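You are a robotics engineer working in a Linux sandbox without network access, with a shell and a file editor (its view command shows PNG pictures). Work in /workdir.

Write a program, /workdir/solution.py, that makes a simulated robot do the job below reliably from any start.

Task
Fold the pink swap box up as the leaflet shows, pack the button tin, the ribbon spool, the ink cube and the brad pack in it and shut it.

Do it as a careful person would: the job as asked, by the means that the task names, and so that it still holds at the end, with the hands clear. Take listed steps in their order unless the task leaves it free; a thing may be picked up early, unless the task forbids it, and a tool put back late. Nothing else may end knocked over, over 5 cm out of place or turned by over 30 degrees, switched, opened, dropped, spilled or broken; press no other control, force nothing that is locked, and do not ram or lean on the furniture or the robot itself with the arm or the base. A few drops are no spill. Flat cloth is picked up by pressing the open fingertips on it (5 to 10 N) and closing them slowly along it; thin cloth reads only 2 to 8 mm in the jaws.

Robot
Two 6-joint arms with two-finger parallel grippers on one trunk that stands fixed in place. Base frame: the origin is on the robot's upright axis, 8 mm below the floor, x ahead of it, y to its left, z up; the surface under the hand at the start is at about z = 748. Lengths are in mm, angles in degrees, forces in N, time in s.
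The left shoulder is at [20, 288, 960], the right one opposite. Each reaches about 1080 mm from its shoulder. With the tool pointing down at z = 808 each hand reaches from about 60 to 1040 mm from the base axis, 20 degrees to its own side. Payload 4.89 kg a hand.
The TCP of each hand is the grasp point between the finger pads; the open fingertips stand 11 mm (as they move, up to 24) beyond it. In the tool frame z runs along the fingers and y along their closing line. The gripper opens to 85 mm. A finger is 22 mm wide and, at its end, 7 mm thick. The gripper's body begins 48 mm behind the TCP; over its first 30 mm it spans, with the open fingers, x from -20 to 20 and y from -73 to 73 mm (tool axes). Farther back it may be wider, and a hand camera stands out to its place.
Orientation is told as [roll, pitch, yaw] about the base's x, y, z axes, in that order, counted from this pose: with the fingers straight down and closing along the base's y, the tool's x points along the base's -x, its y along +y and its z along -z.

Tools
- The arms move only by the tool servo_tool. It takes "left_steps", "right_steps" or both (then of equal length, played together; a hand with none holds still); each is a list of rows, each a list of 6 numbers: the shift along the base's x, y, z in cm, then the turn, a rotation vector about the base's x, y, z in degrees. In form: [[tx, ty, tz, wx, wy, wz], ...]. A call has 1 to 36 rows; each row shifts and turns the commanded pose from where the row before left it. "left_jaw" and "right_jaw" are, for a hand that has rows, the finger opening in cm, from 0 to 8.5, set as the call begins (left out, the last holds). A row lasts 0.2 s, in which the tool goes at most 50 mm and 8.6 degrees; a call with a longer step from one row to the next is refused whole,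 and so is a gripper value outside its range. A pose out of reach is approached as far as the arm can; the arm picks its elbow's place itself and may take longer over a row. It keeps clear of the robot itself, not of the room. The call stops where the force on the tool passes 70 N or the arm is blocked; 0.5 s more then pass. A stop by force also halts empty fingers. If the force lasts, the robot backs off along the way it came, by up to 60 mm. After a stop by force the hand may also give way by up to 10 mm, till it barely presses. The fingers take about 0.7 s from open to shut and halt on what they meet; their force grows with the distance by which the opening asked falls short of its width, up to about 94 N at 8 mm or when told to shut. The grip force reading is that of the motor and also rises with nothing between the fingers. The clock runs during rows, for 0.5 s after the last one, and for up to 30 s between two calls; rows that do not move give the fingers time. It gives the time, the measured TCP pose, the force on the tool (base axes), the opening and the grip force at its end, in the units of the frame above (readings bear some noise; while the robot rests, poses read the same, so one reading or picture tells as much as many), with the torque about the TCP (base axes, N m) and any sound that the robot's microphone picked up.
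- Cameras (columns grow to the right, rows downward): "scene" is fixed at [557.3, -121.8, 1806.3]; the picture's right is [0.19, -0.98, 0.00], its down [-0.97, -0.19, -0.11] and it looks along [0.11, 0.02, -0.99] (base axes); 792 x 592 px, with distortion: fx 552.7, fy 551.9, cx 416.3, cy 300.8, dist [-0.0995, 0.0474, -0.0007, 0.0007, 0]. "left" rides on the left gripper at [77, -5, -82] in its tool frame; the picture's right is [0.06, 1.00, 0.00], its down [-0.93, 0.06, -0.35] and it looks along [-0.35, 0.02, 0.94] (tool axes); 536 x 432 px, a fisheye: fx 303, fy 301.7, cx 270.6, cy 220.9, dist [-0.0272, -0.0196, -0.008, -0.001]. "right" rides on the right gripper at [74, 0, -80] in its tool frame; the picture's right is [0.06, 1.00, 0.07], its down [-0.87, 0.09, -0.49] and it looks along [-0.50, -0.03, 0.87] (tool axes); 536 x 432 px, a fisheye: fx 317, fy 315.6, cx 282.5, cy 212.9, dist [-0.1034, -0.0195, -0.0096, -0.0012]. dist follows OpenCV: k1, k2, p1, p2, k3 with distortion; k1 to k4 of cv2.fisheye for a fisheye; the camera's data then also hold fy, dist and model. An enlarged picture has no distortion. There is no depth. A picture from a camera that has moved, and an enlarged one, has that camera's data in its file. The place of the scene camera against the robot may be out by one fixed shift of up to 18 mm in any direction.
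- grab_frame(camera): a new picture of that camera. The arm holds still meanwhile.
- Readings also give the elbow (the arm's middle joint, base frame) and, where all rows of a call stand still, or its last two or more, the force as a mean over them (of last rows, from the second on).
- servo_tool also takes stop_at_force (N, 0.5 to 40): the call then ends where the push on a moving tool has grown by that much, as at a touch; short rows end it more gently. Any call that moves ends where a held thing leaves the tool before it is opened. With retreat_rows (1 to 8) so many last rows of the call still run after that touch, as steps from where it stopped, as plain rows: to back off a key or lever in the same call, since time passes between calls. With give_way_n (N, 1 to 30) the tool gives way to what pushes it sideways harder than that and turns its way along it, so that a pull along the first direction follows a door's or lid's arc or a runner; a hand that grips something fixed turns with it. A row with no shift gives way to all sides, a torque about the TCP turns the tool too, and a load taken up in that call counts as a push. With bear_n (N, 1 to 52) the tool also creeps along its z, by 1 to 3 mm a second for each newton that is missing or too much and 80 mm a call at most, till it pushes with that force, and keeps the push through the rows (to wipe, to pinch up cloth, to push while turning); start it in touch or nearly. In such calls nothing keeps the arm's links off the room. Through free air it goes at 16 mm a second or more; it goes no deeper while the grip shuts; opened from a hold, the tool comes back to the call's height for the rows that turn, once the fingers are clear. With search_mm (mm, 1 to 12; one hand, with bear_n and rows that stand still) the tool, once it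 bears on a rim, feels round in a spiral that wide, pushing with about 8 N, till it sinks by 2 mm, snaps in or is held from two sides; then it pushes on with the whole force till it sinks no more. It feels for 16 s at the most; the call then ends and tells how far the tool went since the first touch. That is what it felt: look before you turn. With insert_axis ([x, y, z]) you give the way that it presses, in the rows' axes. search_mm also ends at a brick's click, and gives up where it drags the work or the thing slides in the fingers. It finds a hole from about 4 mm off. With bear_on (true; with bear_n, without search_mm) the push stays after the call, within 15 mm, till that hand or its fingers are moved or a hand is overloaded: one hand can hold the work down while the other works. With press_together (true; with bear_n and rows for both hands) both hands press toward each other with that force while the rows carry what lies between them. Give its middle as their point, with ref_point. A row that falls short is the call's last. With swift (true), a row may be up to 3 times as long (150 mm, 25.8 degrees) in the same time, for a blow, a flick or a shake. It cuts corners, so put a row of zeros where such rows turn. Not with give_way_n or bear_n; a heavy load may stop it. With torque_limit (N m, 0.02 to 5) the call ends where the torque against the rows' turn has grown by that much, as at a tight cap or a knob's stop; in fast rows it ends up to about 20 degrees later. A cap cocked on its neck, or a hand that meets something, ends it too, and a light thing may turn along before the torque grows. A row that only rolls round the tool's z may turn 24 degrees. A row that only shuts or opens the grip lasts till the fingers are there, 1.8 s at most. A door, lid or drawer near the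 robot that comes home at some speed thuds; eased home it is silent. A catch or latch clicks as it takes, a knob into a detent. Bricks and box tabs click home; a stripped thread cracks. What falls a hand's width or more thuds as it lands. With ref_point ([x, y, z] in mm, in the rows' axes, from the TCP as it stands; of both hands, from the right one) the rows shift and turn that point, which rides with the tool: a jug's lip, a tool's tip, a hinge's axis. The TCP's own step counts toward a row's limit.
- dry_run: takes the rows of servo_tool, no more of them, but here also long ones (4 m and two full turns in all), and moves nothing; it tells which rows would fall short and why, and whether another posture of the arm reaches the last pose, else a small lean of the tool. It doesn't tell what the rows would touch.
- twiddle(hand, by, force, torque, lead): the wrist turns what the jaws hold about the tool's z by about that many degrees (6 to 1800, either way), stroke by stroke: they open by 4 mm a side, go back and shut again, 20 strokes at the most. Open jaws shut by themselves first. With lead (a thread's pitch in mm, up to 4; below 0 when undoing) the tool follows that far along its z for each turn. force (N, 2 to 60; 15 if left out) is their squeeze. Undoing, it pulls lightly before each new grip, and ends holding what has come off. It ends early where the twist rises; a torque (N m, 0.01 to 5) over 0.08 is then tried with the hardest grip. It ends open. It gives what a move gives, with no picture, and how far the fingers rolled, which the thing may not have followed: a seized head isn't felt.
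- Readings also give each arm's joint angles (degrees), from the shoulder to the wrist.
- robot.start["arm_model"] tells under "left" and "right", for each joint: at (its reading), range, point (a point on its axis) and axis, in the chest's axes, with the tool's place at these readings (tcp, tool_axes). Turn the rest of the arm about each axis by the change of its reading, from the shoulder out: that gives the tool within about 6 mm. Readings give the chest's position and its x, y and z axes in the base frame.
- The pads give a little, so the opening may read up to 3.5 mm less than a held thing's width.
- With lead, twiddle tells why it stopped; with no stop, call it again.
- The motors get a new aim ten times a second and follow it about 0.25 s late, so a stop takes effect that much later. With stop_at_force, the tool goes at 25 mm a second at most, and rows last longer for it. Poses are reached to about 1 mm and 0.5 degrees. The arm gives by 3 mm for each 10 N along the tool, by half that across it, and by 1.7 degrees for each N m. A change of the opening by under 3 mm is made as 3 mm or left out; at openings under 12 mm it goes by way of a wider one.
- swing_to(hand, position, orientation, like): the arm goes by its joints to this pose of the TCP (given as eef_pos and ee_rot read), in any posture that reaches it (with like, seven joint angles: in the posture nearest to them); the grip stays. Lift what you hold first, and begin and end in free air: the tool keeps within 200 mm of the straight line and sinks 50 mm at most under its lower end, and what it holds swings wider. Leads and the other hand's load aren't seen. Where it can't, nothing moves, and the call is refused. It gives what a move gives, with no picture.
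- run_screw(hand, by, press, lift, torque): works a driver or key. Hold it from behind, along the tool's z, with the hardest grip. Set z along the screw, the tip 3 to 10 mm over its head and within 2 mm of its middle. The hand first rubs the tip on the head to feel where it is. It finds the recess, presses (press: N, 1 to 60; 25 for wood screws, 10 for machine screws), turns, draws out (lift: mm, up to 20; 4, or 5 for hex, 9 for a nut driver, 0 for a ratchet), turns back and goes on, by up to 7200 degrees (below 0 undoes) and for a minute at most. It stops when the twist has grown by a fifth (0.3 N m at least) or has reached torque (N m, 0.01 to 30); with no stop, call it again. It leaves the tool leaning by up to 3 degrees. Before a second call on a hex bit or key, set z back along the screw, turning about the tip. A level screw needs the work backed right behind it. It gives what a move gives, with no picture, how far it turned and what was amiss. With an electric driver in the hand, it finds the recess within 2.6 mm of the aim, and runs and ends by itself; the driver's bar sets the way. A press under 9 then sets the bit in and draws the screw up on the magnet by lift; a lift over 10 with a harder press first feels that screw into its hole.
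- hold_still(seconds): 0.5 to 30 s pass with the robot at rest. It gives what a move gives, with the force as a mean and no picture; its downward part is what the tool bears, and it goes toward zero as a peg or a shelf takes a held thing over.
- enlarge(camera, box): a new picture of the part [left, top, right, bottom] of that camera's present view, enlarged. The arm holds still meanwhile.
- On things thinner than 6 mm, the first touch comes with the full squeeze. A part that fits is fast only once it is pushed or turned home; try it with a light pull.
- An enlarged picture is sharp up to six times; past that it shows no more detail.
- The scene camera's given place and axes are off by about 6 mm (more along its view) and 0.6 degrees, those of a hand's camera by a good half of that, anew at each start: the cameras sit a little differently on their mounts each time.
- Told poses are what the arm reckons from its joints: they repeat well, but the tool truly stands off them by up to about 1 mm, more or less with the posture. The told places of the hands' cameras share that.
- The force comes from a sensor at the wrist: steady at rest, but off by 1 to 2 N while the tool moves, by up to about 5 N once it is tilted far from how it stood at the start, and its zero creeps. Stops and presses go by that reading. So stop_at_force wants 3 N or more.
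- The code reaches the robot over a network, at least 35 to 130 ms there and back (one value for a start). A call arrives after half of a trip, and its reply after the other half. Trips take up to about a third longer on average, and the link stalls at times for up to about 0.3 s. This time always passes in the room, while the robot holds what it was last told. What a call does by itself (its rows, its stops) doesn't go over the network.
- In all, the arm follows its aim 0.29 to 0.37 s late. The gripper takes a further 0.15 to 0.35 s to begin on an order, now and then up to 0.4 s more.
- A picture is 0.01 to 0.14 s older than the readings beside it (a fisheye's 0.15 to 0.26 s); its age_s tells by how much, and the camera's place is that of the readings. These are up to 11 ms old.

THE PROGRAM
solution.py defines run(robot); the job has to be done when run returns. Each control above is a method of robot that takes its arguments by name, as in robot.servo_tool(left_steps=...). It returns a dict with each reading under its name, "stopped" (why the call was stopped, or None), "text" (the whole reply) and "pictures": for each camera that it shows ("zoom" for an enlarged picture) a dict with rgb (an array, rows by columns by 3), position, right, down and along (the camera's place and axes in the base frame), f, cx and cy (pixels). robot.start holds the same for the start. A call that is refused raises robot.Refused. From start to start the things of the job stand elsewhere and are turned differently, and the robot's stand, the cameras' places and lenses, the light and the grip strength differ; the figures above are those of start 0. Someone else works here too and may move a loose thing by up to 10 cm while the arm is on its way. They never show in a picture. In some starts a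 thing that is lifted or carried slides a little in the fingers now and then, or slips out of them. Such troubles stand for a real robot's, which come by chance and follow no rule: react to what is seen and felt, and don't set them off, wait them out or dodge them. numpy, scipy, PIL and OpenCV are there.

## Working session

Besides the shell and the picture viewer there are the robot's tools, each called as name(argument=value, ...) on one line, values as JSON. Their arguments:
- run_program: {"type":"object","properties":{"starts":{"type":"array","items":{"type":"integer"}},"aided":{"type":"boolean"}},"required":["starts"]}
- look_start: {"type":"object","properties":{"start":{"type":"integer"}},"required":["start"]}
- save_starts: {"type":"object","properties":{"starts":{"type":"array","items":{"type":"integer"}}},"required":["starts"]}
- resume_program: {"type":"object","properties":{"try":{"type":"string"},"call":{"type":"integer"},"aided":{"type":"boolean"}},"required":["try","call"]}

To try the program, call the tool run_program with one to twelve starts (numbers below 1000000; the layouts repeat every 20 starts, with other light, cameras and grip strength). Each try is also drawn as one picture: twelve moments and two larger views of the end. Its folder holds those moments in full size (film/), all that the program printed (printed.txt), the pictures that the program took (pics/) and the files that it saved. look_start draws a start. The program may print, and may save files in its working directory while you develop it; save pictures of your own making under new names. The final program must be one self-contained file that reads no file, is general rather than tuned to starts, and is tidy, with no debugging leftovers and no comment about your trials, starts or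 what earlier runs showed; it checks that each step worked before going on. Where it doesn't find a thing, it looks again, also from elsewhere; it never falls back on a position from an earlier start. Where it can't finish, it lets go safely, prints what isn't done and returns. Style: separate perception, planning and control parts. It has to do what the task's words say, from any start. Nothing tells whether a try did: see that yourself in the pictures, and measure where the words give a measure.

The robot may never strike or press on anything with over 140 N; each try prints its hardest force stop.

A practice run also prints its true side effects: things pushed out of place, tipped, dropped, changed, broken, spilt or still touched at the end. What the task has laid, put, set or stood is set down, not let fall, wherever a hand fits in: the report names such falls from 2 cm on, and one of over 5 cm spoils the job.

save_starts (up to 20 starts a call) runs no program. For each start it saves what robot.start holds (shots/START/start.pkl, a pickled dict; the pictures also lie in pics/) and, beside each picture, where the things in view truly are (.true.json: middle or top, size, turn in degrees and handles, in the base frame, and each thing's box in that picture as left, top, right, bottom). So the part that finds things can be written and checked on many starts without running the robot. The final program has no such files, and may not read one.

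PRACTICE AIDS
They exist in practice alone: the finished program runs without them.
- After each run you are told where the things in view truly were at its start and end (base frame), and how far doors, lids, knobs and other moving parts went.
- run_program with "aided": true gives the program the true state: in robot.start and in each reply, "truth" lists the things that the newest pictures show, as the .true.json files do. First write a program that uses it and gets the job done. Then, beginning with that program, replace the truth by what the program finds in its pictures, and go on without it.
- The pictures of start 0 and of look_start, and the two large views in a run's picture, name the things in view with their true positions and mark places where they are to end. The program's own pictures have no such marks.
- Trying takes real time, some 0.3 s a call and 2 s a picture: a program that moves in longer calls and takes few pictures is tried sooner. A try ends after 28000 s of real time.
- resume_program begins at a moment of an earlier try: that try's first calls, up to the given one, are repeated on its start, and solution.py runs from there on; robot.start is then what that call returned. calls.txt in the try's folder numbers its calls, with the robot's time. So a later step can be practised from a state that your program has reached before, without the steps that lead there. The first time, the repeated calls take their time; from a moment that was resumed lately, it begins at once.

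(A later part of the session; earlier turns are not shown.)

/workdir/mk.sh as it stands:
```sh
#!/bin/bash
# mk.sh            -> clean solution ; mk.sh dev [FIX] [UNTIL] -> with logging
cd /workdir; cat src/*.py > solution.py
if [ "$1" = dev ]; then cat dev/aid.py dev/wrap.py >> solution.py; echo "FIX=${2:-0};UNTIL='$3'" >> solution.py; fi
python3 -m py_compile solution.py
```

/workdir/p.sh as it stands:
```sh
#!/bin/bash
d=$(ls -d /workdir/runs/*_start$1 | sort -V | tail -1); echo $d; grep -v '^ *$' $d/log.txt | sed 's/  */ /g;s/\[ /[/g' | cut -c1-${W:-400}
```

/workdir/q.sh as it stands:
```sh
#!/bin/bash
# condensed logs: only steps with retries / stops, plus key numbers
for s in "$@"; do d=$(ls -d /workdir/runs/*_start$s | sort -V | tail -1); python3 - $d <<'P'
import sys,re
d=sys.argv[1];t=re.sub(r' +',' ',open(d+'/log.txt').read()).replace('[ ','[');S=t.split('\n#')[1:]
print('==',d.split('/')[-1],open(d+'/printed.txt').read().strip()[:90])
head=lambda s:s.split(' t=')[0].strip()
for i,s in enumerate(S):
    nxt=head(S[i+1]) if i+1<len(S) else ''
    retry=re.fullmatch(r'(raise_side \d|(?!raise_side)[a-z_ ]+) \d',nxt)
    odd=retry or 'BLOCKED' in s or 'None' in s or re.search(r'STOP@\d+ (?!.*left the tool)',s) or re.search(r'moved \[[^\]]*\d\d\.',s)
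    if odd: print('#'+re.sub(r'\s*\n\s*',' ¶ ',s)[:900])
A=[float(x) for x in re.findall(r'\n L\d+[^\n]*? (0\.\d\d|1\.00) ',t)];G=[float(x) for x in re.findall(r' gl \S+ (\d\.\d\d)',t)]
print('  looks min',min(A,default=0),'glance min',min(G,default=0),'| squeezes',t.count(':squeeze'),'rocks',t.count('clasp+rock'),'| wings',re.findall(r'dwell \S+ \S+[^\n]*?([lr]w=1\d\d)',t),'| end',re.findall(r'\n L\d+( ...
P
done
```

run_program(starts=[58,57,26,28], aided=true)

```text
start 58: the program ran to its end; ended at 841 s after 496 calls; force stops 0; side effects: none; picture: runs/061_start58/film.png
truly, at the start (base frame, mm): pink swap box middle [780.0, 248.0, 733.0], turned 151.0 degrees; button tin middle [872.0, -94.0, 748.0], turned -65.0 degrees; pink swap box inside top [779.0, 246.0, 735.0], turned 151.0 degrees; ribbon spool middle [911.0, -198.0, 748.0], turned 164.0 degrees; ink cube middle [844.0, -146.0, 748.0], turned -33.0 degrees; brad pack middle [969.0, -108.0, 747.0], turned -52.0 degrees; pink swap box right side middle [677.0, 304.0, 733.0], turned to 0.0 degrees (shut 90.0, open 0.0); pink swap box right front ear middle [729.0, 398.0, 733.0], turned to -0.0 degrees (shut 90.0, open 0.0); pink swap box front wall middle [831.0, 341.0, 733.0], turned to -0.0 degrees (shut 90.0, open 0.0); pink swap box wall top middle [845.0, 366.0, 733.0], turned to -0.0 degrees (shut 90.0, open 0.0); pink swap box inner wall middle [858.0, 391.0, 733.0], turned to -0.0 degrees (shut 90.0, open 0.0); pink swap box right back ear middle [626.0, 210.0, 733.0], turned to 0.0 degrees (shut 90.0, open 0.0); pink swap box back wall middle [728.0, 154.0, 733.0], turned to -0.0 degrees (shut 90.0, open 0.0); pink swap box left side middle [882.0, 191.0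, 733.0], turned to 0.0 degrees (shut 90.0, open 0.0); pink swap box left front ear middle [933.0, 286.0, 733.0], turned to -0.0 degrees (shut 90.0, open 0.0); pink swap box lid flap middle [633.0, -20.0, 733.0], turned to 0.0 degrees (shut 90.0, open 0.0)
truly, at the end (base frame, mm): pink swap box middle [739.0, 53.0, 733.0], turned 30.0 degrees; button tin middle [729.0, 11.0, 744.0], turned -33.0 degrees; pink swap box inside top [738.0, 54.0, 735.0], turned 30.0 degrees; ribbon spool middle [693.0, 68.0, 745.0], turned 164.0 degrees; ink cube middle [782.0, 47.0, 744.0], turned -60.0 degrees; brad pack middle [749.0, 101.0, 744.0], turned -61.0 degrees; pink swap box lid flap middle [675.0, 162.0, 932.0], turned to 63.3 degrees (shut 90.0, open 0.0); pink swap box left lid wing middle [608.0, 105.0, 851.0], turned to 90.2 degrees (shut 90.0, open 0.0); pink swap box lid middle [673.0, 165.0, 845.0], turned to 35.0 degrees (shut 90.0, open 0.0); pink swap box right lid wing middle [760.0, 194.0, 851.0], turned to 81.1 degrees (shut 90.0, open 0.0); pink swap box left back ear middle [645.0, 89.0, 758.0], turned to 88.1 degrees (shut 90.0, open 0.0); pink swap box back wall middle [689.0, 138.0, 751.0], turned to 45.2 degrees (shut 90.0, open 0.0); pink swap box left side middle [660.0, 7.0, 759.0], turned to 91.4 degrees (shut 90.0, open 0.0); pink swap box left front ear middle [725.0, -46.0, 758.0], turned to 89.6 degrees (shut 90.0, open 0.0); pink swap box wall top middle [778.0, -15.0, 783.0], turned to 93.1 degrees (shut 90.0, open 0.0); pink swap box right back ear middle [753.0, 152.0, 758.0], turned to 88.4 degrees (shut 90.0, open 0.0)
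truly, parts that move: pink swap box right side turns from 90 (shut) to 0 (open) degrees: 0 at the start, 0 to 157.2 on the way, 91.4 at the end; pink swap box right front ear turns from 90 (shut) to 0 (open) degrees: -0 at the start, -66.7 to 151.3 on the way, 89.6 at the end; pink swap box front wall turns from 90 (shut) to 0 (open) degrees: -0 at the start, -0 to 90.5 on the way, 89.5 at the end; pink swap box wall top turns from 90 (shut) to 0 (open) degrees: -0 at the start, -0 to 98.5 on the way, 93.1 at the end; pink swap box inner wall turns from 90 (shut) to 0 (open) degrees: -0 at the start, -0 to 107.2 on the way, 86.1 at the end; pink swap box right back ear turns from 90 (shut) to 0 (open) degrees: 0 at the start, -66.7 to 151.8 on the way, 88.4 at the end; pink swap box back wall turns from 90 (shut) to 0 (open) degrees: -0 at the start, -0 to 90.6 on the way, 45.2 at the end; pink swap box left side turns from 90 (shut) to 0 (open) degrees: 0 at the start, 0 to 158.3 on the way, 91.4 at the end
Stopped: the holding hand did not meet the card where it was seen. Not done: shut the box.

start 57: the program ran to its end; ended at 684 s after 367 calls; force stops 0; side effects: none; picture: runs/061_start57/film.png
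truly, at the start (base frame, mm): pink swap box middle [692.0, 353.0, 732.0], turned -30.0 degrees; button tin middle [935.0, 162.0, 746.0], turned 81.0 degrees; pink swap box inside top [693.0, 354.0, 733.0], turned -30.0 degrees; ribbon spool middle [813.0, 159.0, 746.0], turned -156.0 degrees; ink cube middle [865.0, 202.0, 745.0], turned -155.0 degrees; brad pack middle [885.0, 105.0, 745.0], turned 69.0 degrees; pink swap box left front ear middle [537.0, 318.0, 732.0], turned to -0.0 degrees (shut 90.0, open 0.0); pink swap box left side middle [591.0, 411.0, 732.0], turned to 0.0 degrees (shut 90.0, open 0.0); pink swap box front wall middle [639.0, 260.0, 732.0], turned to -0.0 degrees (shut 90.0, open 0.0); pink swap box wall top middle [625.0, 236.0, 732.0], turned to -0.0 degrees (shut 90.0, open 0.0); pink swap box left back ear middle [644.0, 503.0, 732.0], turned to 0.0 degrees (shut 90.0, open 0.0); pink swap box inner wall middle [611.0, 211.0, 732.0], turned to -0.0 degrees (shut 90.0, open 0.0); pink swap box back wall middle [745.0, 445.0, 732.0], turned to -0.0 degrees (shut 90.0, open 0.0); pink swap box right front ear middle [739.0, 201.0, 732.0], turned to -0.0 degrees (shut 90.0, open 0.0); pink swap box right side middle [793.0, 294.0, 732.0], turned to 0.0 degrees (shut 90.0, open 0.0); pink swap box left lid wing middle [706.0, 589.0, 732.0], turned to 0.0 degrees (shut 90.0, open 0.0)
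truly, at the end (base frame, mm): pink swap box middle [635.0, 302.0, 732.0], turned -46.0 degrees; button tin middle [596.0, 303.0, 743.0], turned 94.0 degrees; pink swap box inside top [637.0, 303.0, 733.0], turned -46.0 degrees; ribbon spool middle [643.0, 348.0, 743.0], turned -143.0 degrees; ink cube middle [640.0, 254.0, 742.0], turned -136.0 degrees; brad pack middle [688.0, 301.0, 743.0], turned 44.0 degrees; pink swap box wall top middle [579.0, 247.0, 782.0], turned to 87.6 degrees (shut 90.0, open 0.0); pink swap box right front ear middle [622.0, 202.0, 757.0], turned to 89.6 degrees (shut 90.0, open 0.0); pink swap box left side middle [572.0, 367.0, 757.0], turned to 90.0 degrees (shut 90.0, open 0.0); pink swap box left lid wing middle [578.0, 367.0, 759.0], turned to 89.6 degrees (shut 90.0, open 0.0); pink swap box front wall middle [577.0, 245.0, 757.0], turned to 89.4 degrees (shut 90.0, open 0.0); pink swap box inner wall middle [582.0, 250.0, 757.0], turned to 91.6 degrees (shut 90.0, open 0.0); pink swap box lid flap middle [585.0, 253.0, 754.0], turned to 84.9 degrees (shut 90.0, open 0.0); pink swap box lid middle [640.0, 306.0, 778.0], turned to 94.8 degrees (shut 90.0, open 0.0); pink swap box right side middle [699.0, 236.0, 757.0], turned to 90.0 degrees (shut 90.0, open 0.0); pink swap box right lid wing middle [699.0, 242.0, 759.0], turned to 89.6 degrees (shut 90.0, open 0.0)
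truly, parts that move: pink swap box left front ear turns from 90 (shut) to 0 (open) degrees: -0 at the start, -71 to 147.7 on the way, 89.6 at the end; pink swap box left side turns from 90 (shut) to 0 (open) degrees: 0 at the start, 0 to 158.5 on the way, 90 at the end; pink swap box front wall turns from 90 (shut) to 0 (open) degrees: -0 at the start, -0 to 90.5 on the way, 89.4 at the end; pink swap box wall top turns from 90 (shut) to 0 (open) degrees: -0 at the start, -0 to 98.3 on the way, 87.6 at the end; pink swap box left back ear turns from 90 (shut) to 0 (open) degrees: 0 at the start, -70.9 to 150.2 on the way, 89.5 at the end; pink swap box inner wall turns from 90 (shut) to 0 (open) degrees: -0 at the start, -0.5 to 111.4 on the way, 91.6 at the end; pink swap box back wall turns from 90 (shut) to 0 (open) degrees: -0 at the start, -1 to 87.6 on the way, 87.6 at the end; pink swap box right front ear turns from 90 (shut) to 0 (open) degrees: -0 at the start, -69.7 to 147 on the way, 89.6 at the end
The box is folded, packed and shut.

start 26: the program ran to its end; ended at 498 s after 270 calls; force stops 0; side effects: none; picture: runs/061_start26/film.png
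truly, at the start (base frame, mm): pink swap box middle [611.0, -58.0, 740.0], turned -109.0 degrees; button tin middle [693.0, -408.0, 753.0], turned -71.0 degrees; pink swap box inside top [612.0, -59.0, 741.0], turned -109.0 degrees; ribbon spool middle [616.0, -286.0, 753.0], turned 48.0 degrees; ink cube middle [629.0, -364.0, 754.0], turned 37.0 degrees; brad pack middle [698.0, -310.0, 752.0], turned -52.0 degrees; pink swap box left side middle [649.0, 52.0, 740.0], turned to 0.0 degrees (shut 90.0, open 0.0); pink swap box left back ear middle [749.0, 17.0, 740.0], turned to 0.0 degrees (shut 90.0, open 0.0); pink swap box left front ear middle [547.0, 87.0, 740.0], turned to -0.0 degrees (shut 90.0, open 0.0); pink swap box back wall middle [712.0, -93.0, 740.0], turned to -0.0 degrees (shut 90.0, open 0.0); pink swap box front wall middle [510.0, -23.0, 740.0], turned to -0.0 degrees (shut 90.0, open 0.0); pink swap box wall top middle [483.0, -14.0, 740.0], turned to -0.0 degrees (shut 90.0, open 0.0); pink swap box inner wall middle [457.0, -5.0, 740.0], turned to -0.0 degrees (shut 90.0, open 0.0); pink swap box left lid wing middle [845.0, -27.0, 740.0], turned to 0.0 degrees (shut 90.0, open 0.0); pink swap box right side middle [573.0, -168.0, 740.0], turned to 0.0 degrees (shut 90.0, open 0.0); pink swap box lid middle [808.0, -126.0, 740.0], turned to 0.0 degrees (shut 90.0, open 0.0)
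truly, at the end (base frame, mm): pink swap box middle [575.0, -60.0, 740.0], turned -109.0 degrees; button tin middle [693.0, -408.0, 753.0], turned -71.0 degrees; pink swap box inside top [577.0, -61.0, 741.0], turned -109.0 degrees; ribbon spool middle [616.0, -286.0, 753.0], turned 48.0 degrees; ink cube middle [629.0, -364.0, 754.0], turned 37.0 degrees; brad pack middle [698.0, -310.0, 752.0], turned -52.0 degrees; pink swap box wall top middle [501.0, -35.0, 790.0], turned to 91.5 degrees (shut 90.0, open 0.0); pink swap box left front ear middle [521.0, 24.0, 764.0], turned to 89.6 degrees (shut 90.0, open 0.0); pink swap box right side middle [546.0, -146.0, 765.0], turned to 91.5 degrees (shut 90.0, open 0.0); pink swap box right front ear middle [481.0, -93.0, 764.0], turned to 89.6 degrees (shut 90.0, open 0.0); pink swap box front wall middle [498.0, -34.0, 765.0], turned to 89.4 degrees (shut 90.0, open 0.0); pink swap box inner wall middle [504.0, -36.0, 765.0], turned to 87.7 degrees (shut 90.0, open 0.0); pink swap box left side middle [605.0, 26.0, 765.0], turned to 90.5 degrees (shut 90.0, open 0.0); pink swap box right back ear middle [629.0, -145.0, 764.0], turned to 88.6 degrees (shut 90.0, open 0.0); pink swap box left back ear middle [671.0, -26.0, 764.0], turned to 87.8 degrees (shut 90.0, open 0.0); supplies board middle [661.0, -344.0, 741.0], turned -104.0 degrees
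truly, parts that move: pink swap box left side turns from 90 (shut) to 0 (open) degrees: 0 at the start, 0 to 158.8 on the way, 90.5 at the end; pink swap box left back ear turns from 90 (shut) to 0 (open) degrees: 0 at the start, -71.9 to 151.1 on the way, 87.8 at the end; pink swap box left front ear turns from 90 (shut) to 0 (open) degrees: -0 at the start, -72 to 149 on the way, 89.6 at the end; pink swap box back wall turns from 90 (shut) to 0 (open) degrees: -0 at the start, -0.1 to 0.9 on the way, 0.9 at the end; pink swap box front wall turns from 90 (shut) to 0 (open) degrees: -0 at the start, -0 to 90.5 on the way, 89.4 at the end; pink swap box wall top turns from 90 (shut) to 0 (open) degrees: -0 at the start, -0 to 98.6 on the way, 91.5 at the end; pink swap box inner wall turns from 90 (shut) to 0 (open) degrees: -0 at the start, -0 to 109.2 on the way, 87.7 at the end; pink swap box left lid wing turns from 90 (shut) to 0 (open) degrees: 0 at the start, 0 to 0 on the way, 0 at the end
Stopped: it did not come out right. Not done: raise the back wall; fold the lid's wings and flap; pack the button tin; pack the ribbon spool; pack the ink cube; pack the brad pack; shut the box.

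start 28: the program ran to its end; ended at 637 s after 370 calls; force stops 0; side effects: none; picture: runs/061_start28/film.png
truly, at the start (base frame, mm): pink swap box middle [593.0, -113.0, 751.0], turned -109.0 degrees; button tin middle [682.0, -403.0, 765.0], turned 18.0 degrees; pink swap box inside top [595.0, -114.0, 752.0], turned -109.0 degrees; ribbon spool middle [644.0, -327.0, 765.0], turned -37.0 degrees; ink cube middle [577.0, -334.0, 765.0], turned 96.0 degrees; brad pack middle [583.0, -442.0, 763.0], turned 3.0 degrees; pink swap box wall top middle [465.0, -69.0, 751.0], turned to -0.0 degrees (shut 90.0, open 0.0); pink swap box inner wall middle [439.0, -60.0, 751.0], turned to -0.0 degrees (shut 90.0, open 0.0); pink swap box front wall middle [492.0, -79.0, 751.0], turned to -0.0 degrees (shut 90.0, open 0.0); pink swap box left front ear middle [529.0, 32.0, 751.0], turned to -0.0 degrees (shut 90.0, open 0.0); pink swap box right front ear middle [453.0, -188.0, 751.0], turned to -0.0 degrees (shut 90.0, open 0.0); pink swap box left side middle [631.0, -3.0, 751.0], turned to 0.0 degrees (shut 90.0, open 0.0); pink swap box right side middle [555.0, -224.0, 751.0], turned to 0.0 degrees (shut 90.0, open 0.0); pink swap box back wall middle [694.0, -148.0, 751.0], turned to -0.0 degrees (shut 90.0, open 0.0); pink swap box left back ear middle [731.0, -38.0, 751.0], turned to 0.0 degrees (shut 90.0, open 0.0); pink swap box right back ear middle [655.0, -258.0, 751.0], turned to 0.0 degrees (shut 90.0, open 0.0)
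truly, at the end (base frame, mm): pink swap box middle [583.0, -104.0, 751.0], turned 71.0 degrees; button tin middle [597.0, -140.0, 762.0], turned 30.0 degrees; pink swap box inside top [582.0, -103.0, 752.0], turned 71.0 degrees; ribbon spool middle [536.0, -121.0, 762.0], turned -26.0 degrees; ink cube middle [615.0, -79.0, 762.0], turned 71.0 degrees; brad pack middle [557.0, -59.0, 761.0], turned -19.0 degrees; pink swap box right back ear middle [529.0, -19.0, 775.0], turned to 89.5 degrees (shut 90.0, open 0.0); pink swap box left lid wing middle [551.0, -185.0, 778.0], turned to 89.4 degrees (shut 90.0, open 0.0); pink swap box left back ear middle [489.0, -138.0, 776.0], turned to 89.5 degrees (shut 90.0, open 0.0); pink swap box left side middle [554.0, -190.0, 776.0], turned to 90.1 degrees (shut 90.0, open 0.0); pink swap box back wall middle [505.0, -77.0, 776.0], turned to 87.6 degrees (shut 90.0, open 0.0); pink swap box right lid wing middle [607.0, -20.0, 778.0], turned to 89.5 degrees (shut 90.0, open 0.0); pink swap box right side middle [613.0, -18.0, 776.0], turned to 91.4 degrees (shut 90.0, open 0.0); pink swap box lid middle [577.0, -101.0, 798.0], turned to 94.6 degrees (shut 90.0, open 0.0); pink swap box wall top middle [658.0, -129.0, 801.0], turned to 91.7 degrees (shut 90.0, open 0.0); pink swap box right front ear middle [677.0, -71.0, 775.0], turned to 89.6 degrees (shut 90.0, open 0.0)
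truly, parts that move: pink swap box wall top turns from 90 (shut) to 0 (open) degrees: -0 at the start, -0 to 98.5 on the way, 91.7 at the end; pink swap box inner wall turns from 90 (shut) to 0 (open) degrees: -0 at the start, -0 to 117.1 on the way, 87.5 at the end; pink swap box front wall turns from 90 (shut) to 0 (open) degrees: -0 at the start, -0 to 90.5 on the way, 89.4 at the end; pink swap box left front ear turns from 90 (shut) to 0 (open) degrees: -0 at the start, -70.9 to 148.3 on the way, 89.6 at the end; pink swap box right front ear turns from 90 (shut) to 0 (open) degrees: -0 at the start, -74.8 to 151.5 on the way, 89.6 at the end; pink swap box left side turns from 90 (shut) to 0 (open) degrees: 0 at the start, 0 to 158.5 on the way, 90.1 at the end; pink swap box right side turns from 90 (shut) to 0 (open) degrees: 0 at the start, 0 to 159.7 on the way, 91.4 at the end; pink swap box back wall turns from 90 (shut) to 0 (open) degrees: -0 at the start, -1 to 90.5 on the way, 87.6 at the end
The box is folded, packed and shut.
```

```bash
cd /workdir && ./q.sh 58 57 26 28
```

```text
== 061_start58 Stopped: the holding hand did not meet the card where it was seen. Not done: shut the box.
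# raise_back t=342 c190 gl 0.3 0.86 press l 29N feel 0.0mm -0.3N feel 0.9mm 7.6N dwell 25N 1N iw=86 wt=93 r: [0 0 -1] ¶ L18 0.89 fw=90 wt=90 iw=90 bw=2 l=22 rs=90 lfe=90 rfe=90 ¶ 
# raise_back 1 t=377 c210 gl 1.0 0.66 press l 28N dwell 28N 1N iw=86 wt=93 r: [0 0 0] ¶ L19 0.90 ¶ 
# shape_lid t=425 c236 gl 1.2 0.94 press l 28N r: [0 2 1] tow 4.8mm -3N dwell 27N 3N f=-8 iw=86 wt=93 l=35 bw=63 ¶ L21 moved [8. 8. -0.] 0.86 bw=39 l=49 lw=2 ¶ room [-15. -15.] spin -90 [-15. -15.] r: [0 0 0] ¶ STOP@259 None ['left hand out of reach, approached as far as the arm can: row 3 (row 3: the arm would meet the other arm; short by 34.0 mm and 8.0 degrees)'] ¶ STOP@261 None ['left hand out of reach, approached as far as the arm can: row 3 (row 3: the arm would meet the other arm; short by 11.0 mm and 0.0 degrees)'] ¶ STOP@263 None ['right hand out of reach, approached as far as the arm can: row 1 (row 1: the arm would meet the other arm; short by 17.0 mm and 0.0 degrees)'] ¶ r: [-1 0 -1] BLOCKED a pose was out of reach ¶ STOP@265 None ['right hand out of reach, approached as far as the arm can: row 1 (row 1: the arm would meet the other arm; short by 21.0 mm and 0.0 degrees)'] ¶ L
# shut t=720 c402 ¶ L38 0.95 ¶ gl 0.3 0.83 press r 14N l:near+raise [0 1 2] t0 bw=40 l=54 lbe=88 rbe=88 l:swing [0 6 3] t0 bw=91 l=40 lbe=91 rbe=91 BLOCKED stopped in row 13 (left hand): the force on the tool changed by as much as was asked; the commanded pose now lies on the row's line, as far along as the tool got ¶ L39 0.88 bw=44 l=34 rw=87(+6) ¶ 
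# shut 1 t=750 c422 ¶ L40 0.89 rw=87(+6) ¶ gl 0.5 0.82 press r 0N BLOCKED the holding hand did not meet the card where it was seen ¶ L41 moved [-6. 11. -1.] 0.88 rw=87(+6) ¶ 
# shut 2 t=771 c440 ¶ L42 0.88 rw=87(+6) ¶ gl 0.3 0.80 press r 13N l:near+raise [0 0 2] t0 bw=52 l=42 lbe=88 rbe=88 l:swing [1 6 2] t1 bw=91 l=40 lbe=92 rbe=92 BLOCKED stopped in row 13 (left hand): the force on the tool changed by as much as was asked; the commanded pose now lies on the row's line, as far along as the tool got ¶ L43 moved [43. -67. -0.] 0.84 iw=90(+4) bw=48 l=36 rw=87(+6) ¶ 
# shut 3 t=800 c460 ¶ L44 0.89 rw=87(+6) ¶ gl 0.5 0.82 press r 0N BLOCKED the holding hand did not meet the card where it was seen ¶ L45 moved [-6. 12. -0.] 0.87 bw=47 rw=87(+6) ¶ 
# shut 4 t=821 c478 ¶ L46 0.89 rw=87(+6) ¶ gl 0.6 0.79 press r 1N BLOCKED the holding hand did not meet the card where it was seen ¶ L47 moved [-5. 12. -1.] 0.87 rw=87(+6) ¶ real 1147.6872251033783 ¶ 
  looks min 0.7 glance min 0.66 | squeezes 1 rocks 1 | wings ['lw=155', 'rw=150'] | end  moved [-5. 12. -1.] 0.87 rw=87(+6)
== 061_start57 The box is folded, packed and shut.
  looks min 0.76 glance min 0.68 | squeezes 1 rocks 1 | wings ['lw=155', 'rw=155'] | end  0.84 bw=86 l=94 f=64(-21)
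== 061_start26 Stopped: it did not come out right. Not done: raise the back wall; fold the lid's wings an
# raise_back t=350 c189 room [-45. -15.] gl 0.4 0.71 l: [0 1 0] ¶ L18 0.91 wt=90 iw=90 rs=90 lfe=90 rfe=90 ¶ gl 1.3 0.73 press l 29N feel 0.0mm 2.6N feel 0.0mm 8.0N dwell 29N 1N r: [0 0 -1] ¶ L19 0.88 l=24 f=-2 ¶ 
# raise_back 1 t=397 c217 gl 2.0 0.64 press l 29N dwell 29N 1N r: [0 1 -1] ¶ L20 0.88 ¶ 
# raise_back 2 t=422 c230 gl 1.6 0.66 press l 29N dwell 28N 1N r: [0 0 -1] ¶ L21 0.87 ¶ 
# raise_back 3 t=446 c243 gl 2.0 0.63 press l 33N dwell 33N 1N r: [0 0 -1] ¶ L22 0.88 ¶ 
  looks min 0.64 glance min 0.62 | squeezes 1 rocks 1 | wings [] | end  0.88 
== 061_start28 The box is folded, packed and shut.
  looks min 0.83 glance min 0.66 | squeezes 1 rocks 1 | wings ['lw=155', 'rw=154'] | end  0.86 bw=89 l=89(-6)
```

```bash
cd /workdir && W=900 ./p.sh 58 | sed -n '/raise_back t/,$p'
```

```text
# raise_back t=342 c190 gl 0.3 0.86 press l 29N feel 0.0mm -0.3N feel 0.9mm 7.6N dwell 25N 1N iw=86 wt=93 r: [0 0 -1] 
 L18 0.89 fw=90 wt=90 iw=90 bw=2 l=22 rs=90 lfe=90 rfe=90
# raise_back 1 t=377 c210 gl 1.0 0.66 press l 28N dwell 28N 1N iw=86 wt=93 r: [0 0 0] 
 L19 0.90 
# raise_back 2 t=401 c223 gl 1.0 0.68 press l 29N dwell 28N 1N iw=86 wt=93 r: [1 0 0] 
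 L20 0.91 l=29
# shape_lid t=425 c236 gl 1.2 0.94 press l 28N r: [0 2 1] tow 4.8mm -3N dwell 27N 3N f=-8 iw=86 wt=93 l=35 bw=63
 L21 moved [8. 8. -0.] 0.86 bw=39 l=49 lw=2
 room [-15. -15.] spin -90 [-15. -15.] r: [0 0 0] 
 STOP@259 None ['left hand out of reach, approached as far as the arm can: row 3 (row 3: the arm would meet the other arm; short by 34.0 mm and 8.0 degrees)']
 STOP@261 None ['left hand out of reach, approached as far as the arm can: row 3 (row 3: the arm would meet the other arm; short by 11.0 mm and 0.0 degrees)']
 STOP@263 None ['right hand out of reach, approached as far as the arm can: row 1 (row 1: the arm would meet the other arm; short by 17.0 mm and 0.0 degrees)']
 r: [-1 0 -1] BLOCKED a pose was out of reach
 STOP@265 None ['right hand out of reach, approached as far as the arm can: row 1 (row 1: the arm would meet the other arm; short by 21.0 mm and 0.0 degrees)']
 L22 moved [22. -34. 18.] 0.88 bw=30 l=40 rw=-2
# shape_lid 1 t=481 c269 gl 0.7 0.86 press r 32N l: [0 0 1] tow 1.2mm -4N dwell 4N 31N f=-3 l=14 iw=86 wt=93 bw=79
 L23 moved [5. 0. -0.] err [2.5 1.2 -0.8 -0.1] 0.91 bw=53 l=37 f=-4(-4) lw=-2
 room [-15. 15.] spin -15 [-15. 15.] l: [-1 -1 0] dwell 3N 5N lw=155 wt=93 r: [-1 0 1] 
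 L24 err [2.2 0.5 -0.8 -0.2] 0.88 bw=49 l=40 f=1 lw=91 rw=0
 spin 105 [0. 0.] l: [0 0 1] dwell 4N 6N rw=150 wt=93 r: [1 1 0] 
 L25 moved [5. 3. 1.] err [2.7 3.7 -0.8 0.4] 0.86 f=8(+8) rw=90
 spin -135 [0. 0.] l: [0 1 1] 
 L26 moved [2. 6. 0.] 0.85 f=3 rw=87
 press r 30N dwell 1N 30N f=115 iw=86 wt=93 l=20 l: [1 0 1] 
 L27 0.94 bw=20 l=25 f=63
# pack button tin t=613 c329 I28 but [-3.7 0.1] I29 but [-3.7 0.1] lower False -0.1mm g47.9/0N g45.6/3N g45.6/16N gl 1.4 0.77 g45.6/17N lower True 4.5mm r:leave [0 0 -1] I30 but [-3.8 1.4]
# pack ribbon spool t=641 c349 I31 rib [-1.4 0.8] lower False -0.3mm g43.2/0N g41.5/3N g41.5/16N gl 0.9 0.91 g41.5/16N lower True 4.7mm r:leave [-1 0 0] I32 rib [-1.2 1. ]
# pack ink cube t=666 c366 I33 ink [3.2 -0.8 0.1] lower False 0.0mm g36.4/0N g33.7/1N g33.7/16N gl 0.8 0.85 g33.7/16N lower True 4.4mm r:leave [-1 0 -1] I34 ink [1.7 -1. -0.1]
# pack brad pack t=691 c383 I35 bra [0.3 0. 0.7] I36 bra [2.2 0.3 0.2] lower False -0.0mm g36.4/2N g36.0/12N gl 0.9 0.82 g36.0/12N lower True 12.2mm r:leave [-1 1 -1] I37 bra [1.6 -1.4 -1. ]
# shut t=720 c402 
 L38 0.95 
 gl 0.3 0.83 press r 14N l:near+raise [0 1 2] t0 bw=40 l=54 lbe=88 rbe=88 l:swing [0 6 3] t0 bw=91 l=40 lbe=91 rbe=91 BLOCKED stopped in row 13 (left hand): the force on the tool changed by as much as was asked; the commanded pose now lies on the row's line, as far along as the tool got
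 L39 0.88 bw=44 l=34 rw=87(+6)
# shut 1 t=750 c422 
 L40 0.89 rw=87(+6)
 gl 0.5 0.82 press r 0N BLOCKED the holding hand did not meet the card where it was seen
 L41 moved [-6. 11. -1.] 0.88 rw=87(+6)
# shut 2 t=771 c440 
 L42 0.88 rw=87(+6)
 gl 0.3 0.80 press r 13N l:near+raise [0 0 2] t0 bw=52 l=42 lbe=88 rbe=88 l:swing [1 6 2] t1 bw=91 l=40 lbe=92 rbe=92 BLOCKED stopped in row 13 (left hand): the force on the tool changed by as much as was asked; the commanded pose now lies on the row's line, as far along as the tool got
 L43 moved [43. -67. -0.] 0.84 iw=90(+4) bw=48 l=36 rw=87(+6)
# shut 3 t=800 c460 
 L44 0.89 rw=87(+6)
 gl 0.5 0.82 press r 0N BLOCKED the holding hand did not meet the card where it was seen
 L45 moved [-6. 12. -0.] 0.87 bw=47 rw=87(+6)
# shut 4 t=821 c478 
 L46 0.89 rw=87(+6)
 gl 0.6 0.79 press r 1N BLOCKED the holding hand did not meet the card where it was seen
 L47 moved [-5. 12. -1.] 0.87 rw=87(+6)
real 1147.6872251033783
```

View /workdir/runs/061_start58/film.png

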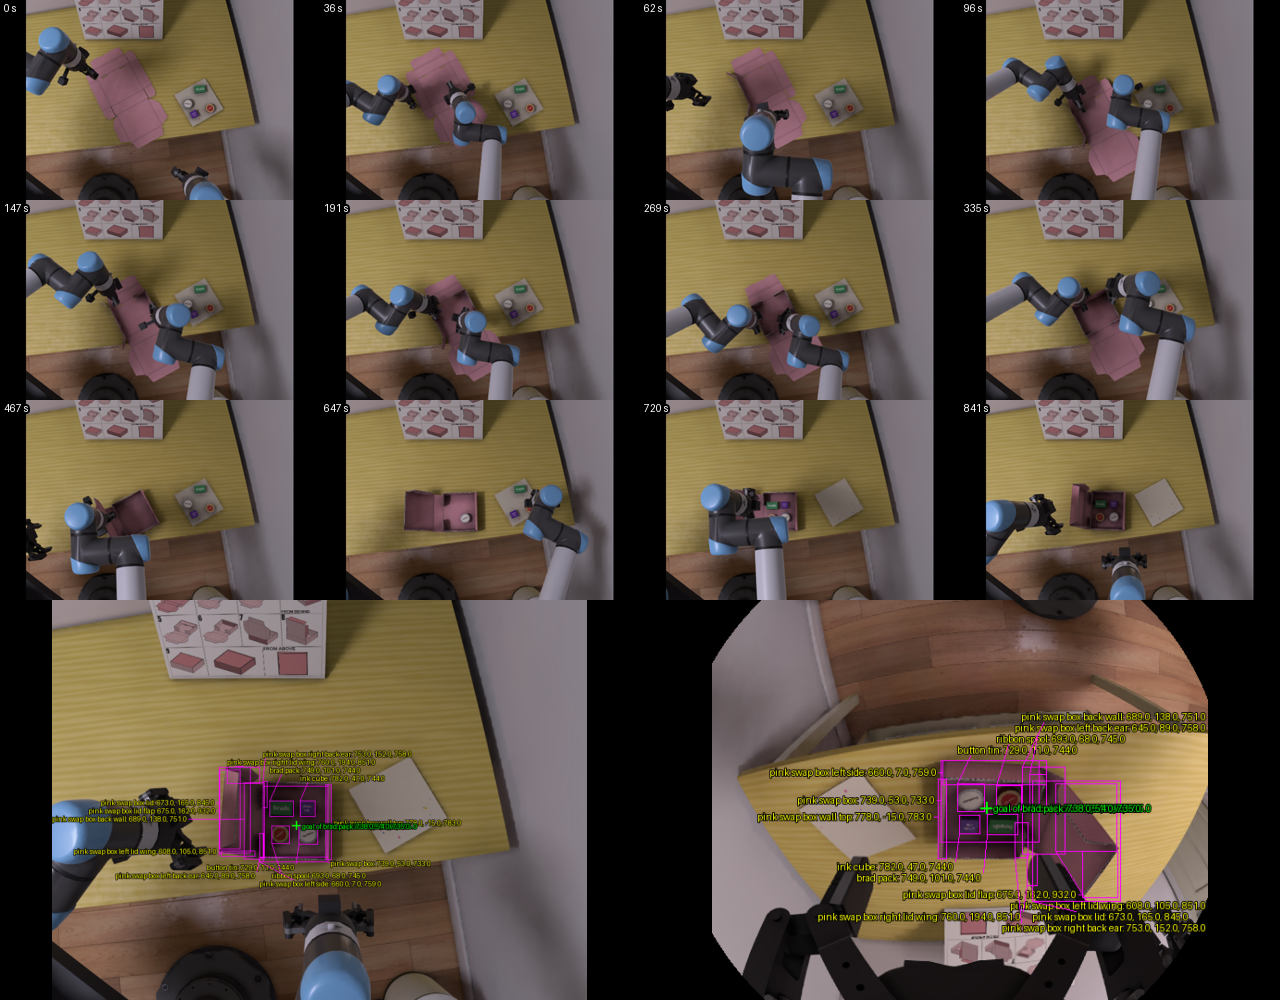

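```bash
cd /workdir && cat dev/aid.py dev/wrap.py rs.sh dev/x_shut.py
```

```text
import time,pickle
np.set_printoptions(precision=1,suppress=True,linewidth=200)
TN={'lid flap':'flap','left lid wing':'left wing','right lid wing':'right wing'}
SHORT={n:''.join(w[0] for w in n.split()) for n in PANELS}
PIV={'back wall':(0,81.5),'front wall':(0,-81.5),'left side':(-91.5,0),'right side':(91.5,0)}
def true_box(tr,z0=None,prev=None):
    A=[];B=[];folds={};y0=None
    for x in tr:
        n=x['name'][14:]
        if x['name']=='pink swap box':A.append((0,0));B.append(x['centre'][:2]);zz=x['foot_top_z'][0];y0=x['yaw'];tl=x['tilt']
        elif n in PIV:A.append(PIV[n]);B.append(x['pivot'][:2])
        if 'moves' in x: folds[TN.get(n,n)]=x['now']
    if y0 is None:
        b=prev.folded(folds);b.seen=folds;b.tilt=-1;return b
    A=np.array(A,float)@[1,1j];B=np.array(B,float)@[1,1j]
    a=np.angle(np.sum((B-B.mean())*np.conj(A-A.mean()))+3300*np.exp(1j*np.radians(y0)));c=B.mean()-A.mean()*np.exp(1j*a)
    b=Box(c.real,c.imag,zz if z0 is None else z0,np.degrees(a))
    if prev: b.folds.update(prev.folds)
    b.folds.update(folds);b.seen=folds;b.tilt=tl
    return b
def show(b,keys=None):
    return '%s t%g '%(b.place,getattr(b,'tilt',0))+' '.join('%s=%.0f'%(SHORT[n],v) for n,v in b.folds.items() if n in getattr(b,'seen',b.folds) and (keys is None or SHORT[n] in keys.split()))
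def zoom(robot,P,half,name):
    c=robot.start.setdefault('pictures',{}).get('scene')
    if c is None: c=robot.start['pictures']['scene']=robot.grab_frame(camera='scene')['pictures']['scene']
    d=np.array(P)-c['position'];z=d@c['along'];u=c['f']*(d@c['right'])/z+c['cx'];v=c['f']*(d@c['down'])/z+c['cy'];k=half*c['f']/z
    r=robot.enlarge(camera='scene',box=[int(max(0,u-k*4/3)),int(max(0,v-k)),int(min(792,u+k*4/3)),int(min(592,v+k))])
    cv2.imwrite(name+'.jpg',r['pictures']['zoom']['rgb'][...,::-1]);return r
def snap(robot,cam,name):
    r=robot.grab_frame(camera=cam);cv2.imwrite(name+'.jpg',r['pictures'][cam]['rgb'][...,::-1]);return r
def patch_start(robot):
    rg=[[-170,170],[-95,112],[0,0],[2,164],[-66,273],[-170,170],[-175,175]]
    robot.start.setdefault('arm_model',{'left':{'point':[[60,420,0]],'range':rg},'right':{'point':[[60,-420,0]],'range':rg}})

LOG=open('log.txt','w',buffering=1);_run=run;STATE={'truth':{},'n':0}
def log(*a,**k): print(*a,file=LOG,**k)
def dump(kind,views,**k):
    STATE['n']+=1
    vs=[dict(camera=v.camera,picture=dict(v.picture,rgb=cv2.imencode('.png',v.picture['rgb'])[1]),balls=v.balls,pink=v.pink) for v in views]
    pickle.dump(dict(views=vs,mounts={c:m.copy() for c,m in views[0].mounts.items()},truth=dict(STATE['truth']),**k),open('%03d_%s.pkl'%(STATE['n'],kind),'wb'))
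class Spy:
    def __init__(s,r): s.r=r;s.start=r.start;s.Refused=r.Refused;s.calls=0
    def __getattr__(s,n):
        def f(**a):
            r=getattr(s.r,n)(**a);s.calls+=1
            if n in('servo_tool','hold_still'): STATE['truth']={}
            STATE['truth'].update({t['name']:t for t in r.get('truth',[])})
            if r.get('stopped') and not 'stop_at_force' in a or 'out of reach' in r['text']: log('\n  STOP@%d'%s.calls,r['stopped'],[l for l in r['text'].splitlines() if 'reach' in l])
            return r
        return f
def fshow(b,t=None):
    old=STATE.get('folds',{});STATE['folds']=dict(b.folds);err={n:v-t.seen[n] for n,v in b.folds.items() if t and n in t.seen and abs(v-t.seen[n])>3.5}
    return ' '.join('%s=%.0f'%(SHORT[n],v)+('(%+.0f)'%err[n] if n in err else '') for n,v in b.folds.items() if abs(v-old.get(n,0))>1.5 or n in err)
def tbox(b): return true_box(list(STATE['truth'].values()),None,b) if STATE['truth'] else None
_track=track_box
def track_box(box,views,scans=(),settled=()):
    dump('look',views,place=box.place,folds=box.folds,scans=scans,settled=settled);f=_track(box,views,scans,settled);t=tbox(box)
    log('\n  L%d'%STATE['n'],f and ('moved %s'%(f.place-box.place).round()[[0,1,3]] if abs(f.place-box.place).max()>4 else '')+(' err %s'%wrap(f.place-t.place) if t and abs(wrap(f.place-t.place)).max()>2 else ''),f and '%.2f'%agreement(f,views),f and fshow(f,t))
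    if FIX and t and (not f or max([abs(f.folds[n]-v) for n,v in t.seen.items() if n not in FRONT[1:]]+[0])>4):
        log('  FIX');f=(f or t).folded(t.seen)
    return f
_find=find_item
def find_item(view,name,centre,half):
    dump('item',[view],name=name,centre=centre,half=half);i=_find(view,name,centre,half);t=STATE['truth'].get(name)
    log(' I%d'%STATE['n'],name[:3],i and (np.r_[(i.place-t['centre'])[:2],(i.yaw-t['yaw']+45)%90-45][:3-SUPPLIES[name].round] if t else i.place[:2]),end='');return i
def spy(cls,name,after):
    f=getattr(cls,name)
    def g(s,*a,**k):
        try: r=f(s,*a,**k)
        except Blocked as e: after(s,'!',*a);raise
        after(s,r,*a);return r
    setattr(cls,name,g)
spy(Rig,'feel',lambda s,r,h,way,un,p:log(' feel %.1fmm %.1fN'%(r@way if not isinstance(r,str) else 0,(un-s.force(h))@way),end=''))
spy(Rig,'tow',lambda s,r,h,w,f:log(' tow %.1fmm %.0fN'%((s.aims[h]-w[-1])[2,3],s.force(h)[2]),end=''))
spy(Rig,'press',lambda s,r,h,p,d:log(' press %s %.0fN'%(h[0],s.force(h)[2]),end=''))
spy(Rig,'lower',lambda s,r,h,p,f:log(' lower',r,'%.1fmm'%(s.pose(h)-p)[2,3],end=''))
spy(Rig,'holding',lambda s,r,h:log(' g%.1f/%.0fN'%(s.gap(h),s.now[h+'_grasp_force']),end=''))
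_agr=agreement
def agreement(*a): STATE['agr']=_agr(*a);return STATE['agr']
spy(Bench,'glance',lambda s,r,h:log(' gl',r if isinstance(r,str) else '%.1f'%np.linalg.norm((r@s.box.pose-s.box.pose)[:2,3]),'%.2f'%STATE['agr'],end=''))
spy(Planner,'roomier',lambda s,r,*a:r.any() and log(' room',r[:2],end=''))
spy(Planner,'spin',lambda s,r,b,h,p,m,_:log(' spin',r,m[:2],end=''))
def _follow(s,r,h,route,*n):
    t=tbox(STATE['job'].box);log(' %s:%s'%(h[0],'+'.join(n)),(STATE['job'].box.pose[:3,:3].T@s.force(h)).round().astype(int),show(t,'fw wt iw' if 'rock' in route else 'bw l f lbe rbe').split(']')[1] if t and n and 'put' not in route else '',s.heard[STATE.get('h',0):].replace('heard',''),end='');STATE['h']=len(s.heard)
spy(Rig,'follow',_follow)
_f2=Rig.follow
def _split(s,h,route,*n):
    for part in ([n[:-1],n[-1:]] if 'swing' in n else [n]): _f2(s,h,route,*part)
Rig.follow=_split
def _wait(s,r,t):
    b=STATE['job'].box;t=tbox(b);log(' dwell',*['%.0fN'%np.linalg.norm(s.force(h)) for h in HANDS],*['%s=%.0f'%(SHORT[n],v) for n,v in (t.seen if t else {}).items() if abs(v-b.folds[n])>3],end='')
spy(Rig,'wait',_wait)
_attempt=Job.attempt
def attempt(s,step):
    STATE['job']=s
    def st(k):
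        nm=getattr(step,'func',step).__name__;log('\n#',nm,*getattr(step,'args',()),k or '','t=%.0f c%d'%(s.rig.now['t'],s.rig.robot.calls),s.rig.heard[STATE.get('h',0):],end='');STATE['h']=len(s.rig.heard)
        if not k:
            e=s.bench.eyes;pickle.dump(dict(place=s.box.place,folds=s.box.folds,settled=s.bench.settled,sides=s.sides,leaflet=s.bench.leaflet,items=[tuple(i) for i in s.bench.items.values()],mounts=e.mounts,pinks=e.pinks,first={c:dict(v.picture,rgb=v.picture['rgb'].shape) for c,v in e.first.items()},poses=e.first_poses,outlines=s.planner.outlines,ground=s.planner.ground,step=STATE.setdefault('step',0)),open('state_%d.pkl'%s.rig.robot.calls,'wb'));STATE['step']+=1
        if nm==UNTIL: raise Trouble('enough')
        try: return step(k)
        except Blocked as e: log(' BLOCKED',e);raise
    return _attempt(s,st)
Job.attempt=attempt
def run(robot):
    t=time.time()
    try: _run(Spy(robot))
    except Exception:
        import traceback;print(traceback.format_exc()[-900:])
    log('\nreal',time.time()-t)
#!/bin/bash
# rs.sh statefile FIX < main
cd /workdir; ./mk.sh dev ${2:-0}; echo "SAVED='$(base64 -w0 runs/$1.pkl)'" >> solution.py; cat dev/res.py - >> solution.py; python3 -m py_compile solution.py
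def slow_swing(job):
    R=job.rig;_f=R.follow
    def follow(h,route,*names):
        if 'swing' in names:
            _f(h,route,'near','raise');P=route['swing'].poses
            for part in (P[:3],P[3:5],P[5:7],P[7:8],P[8:]): _f(h,{'s':route['swing']._replace(poses=part)},'s')
        else: _f(h,route,*names)
    R.follow=follow
```

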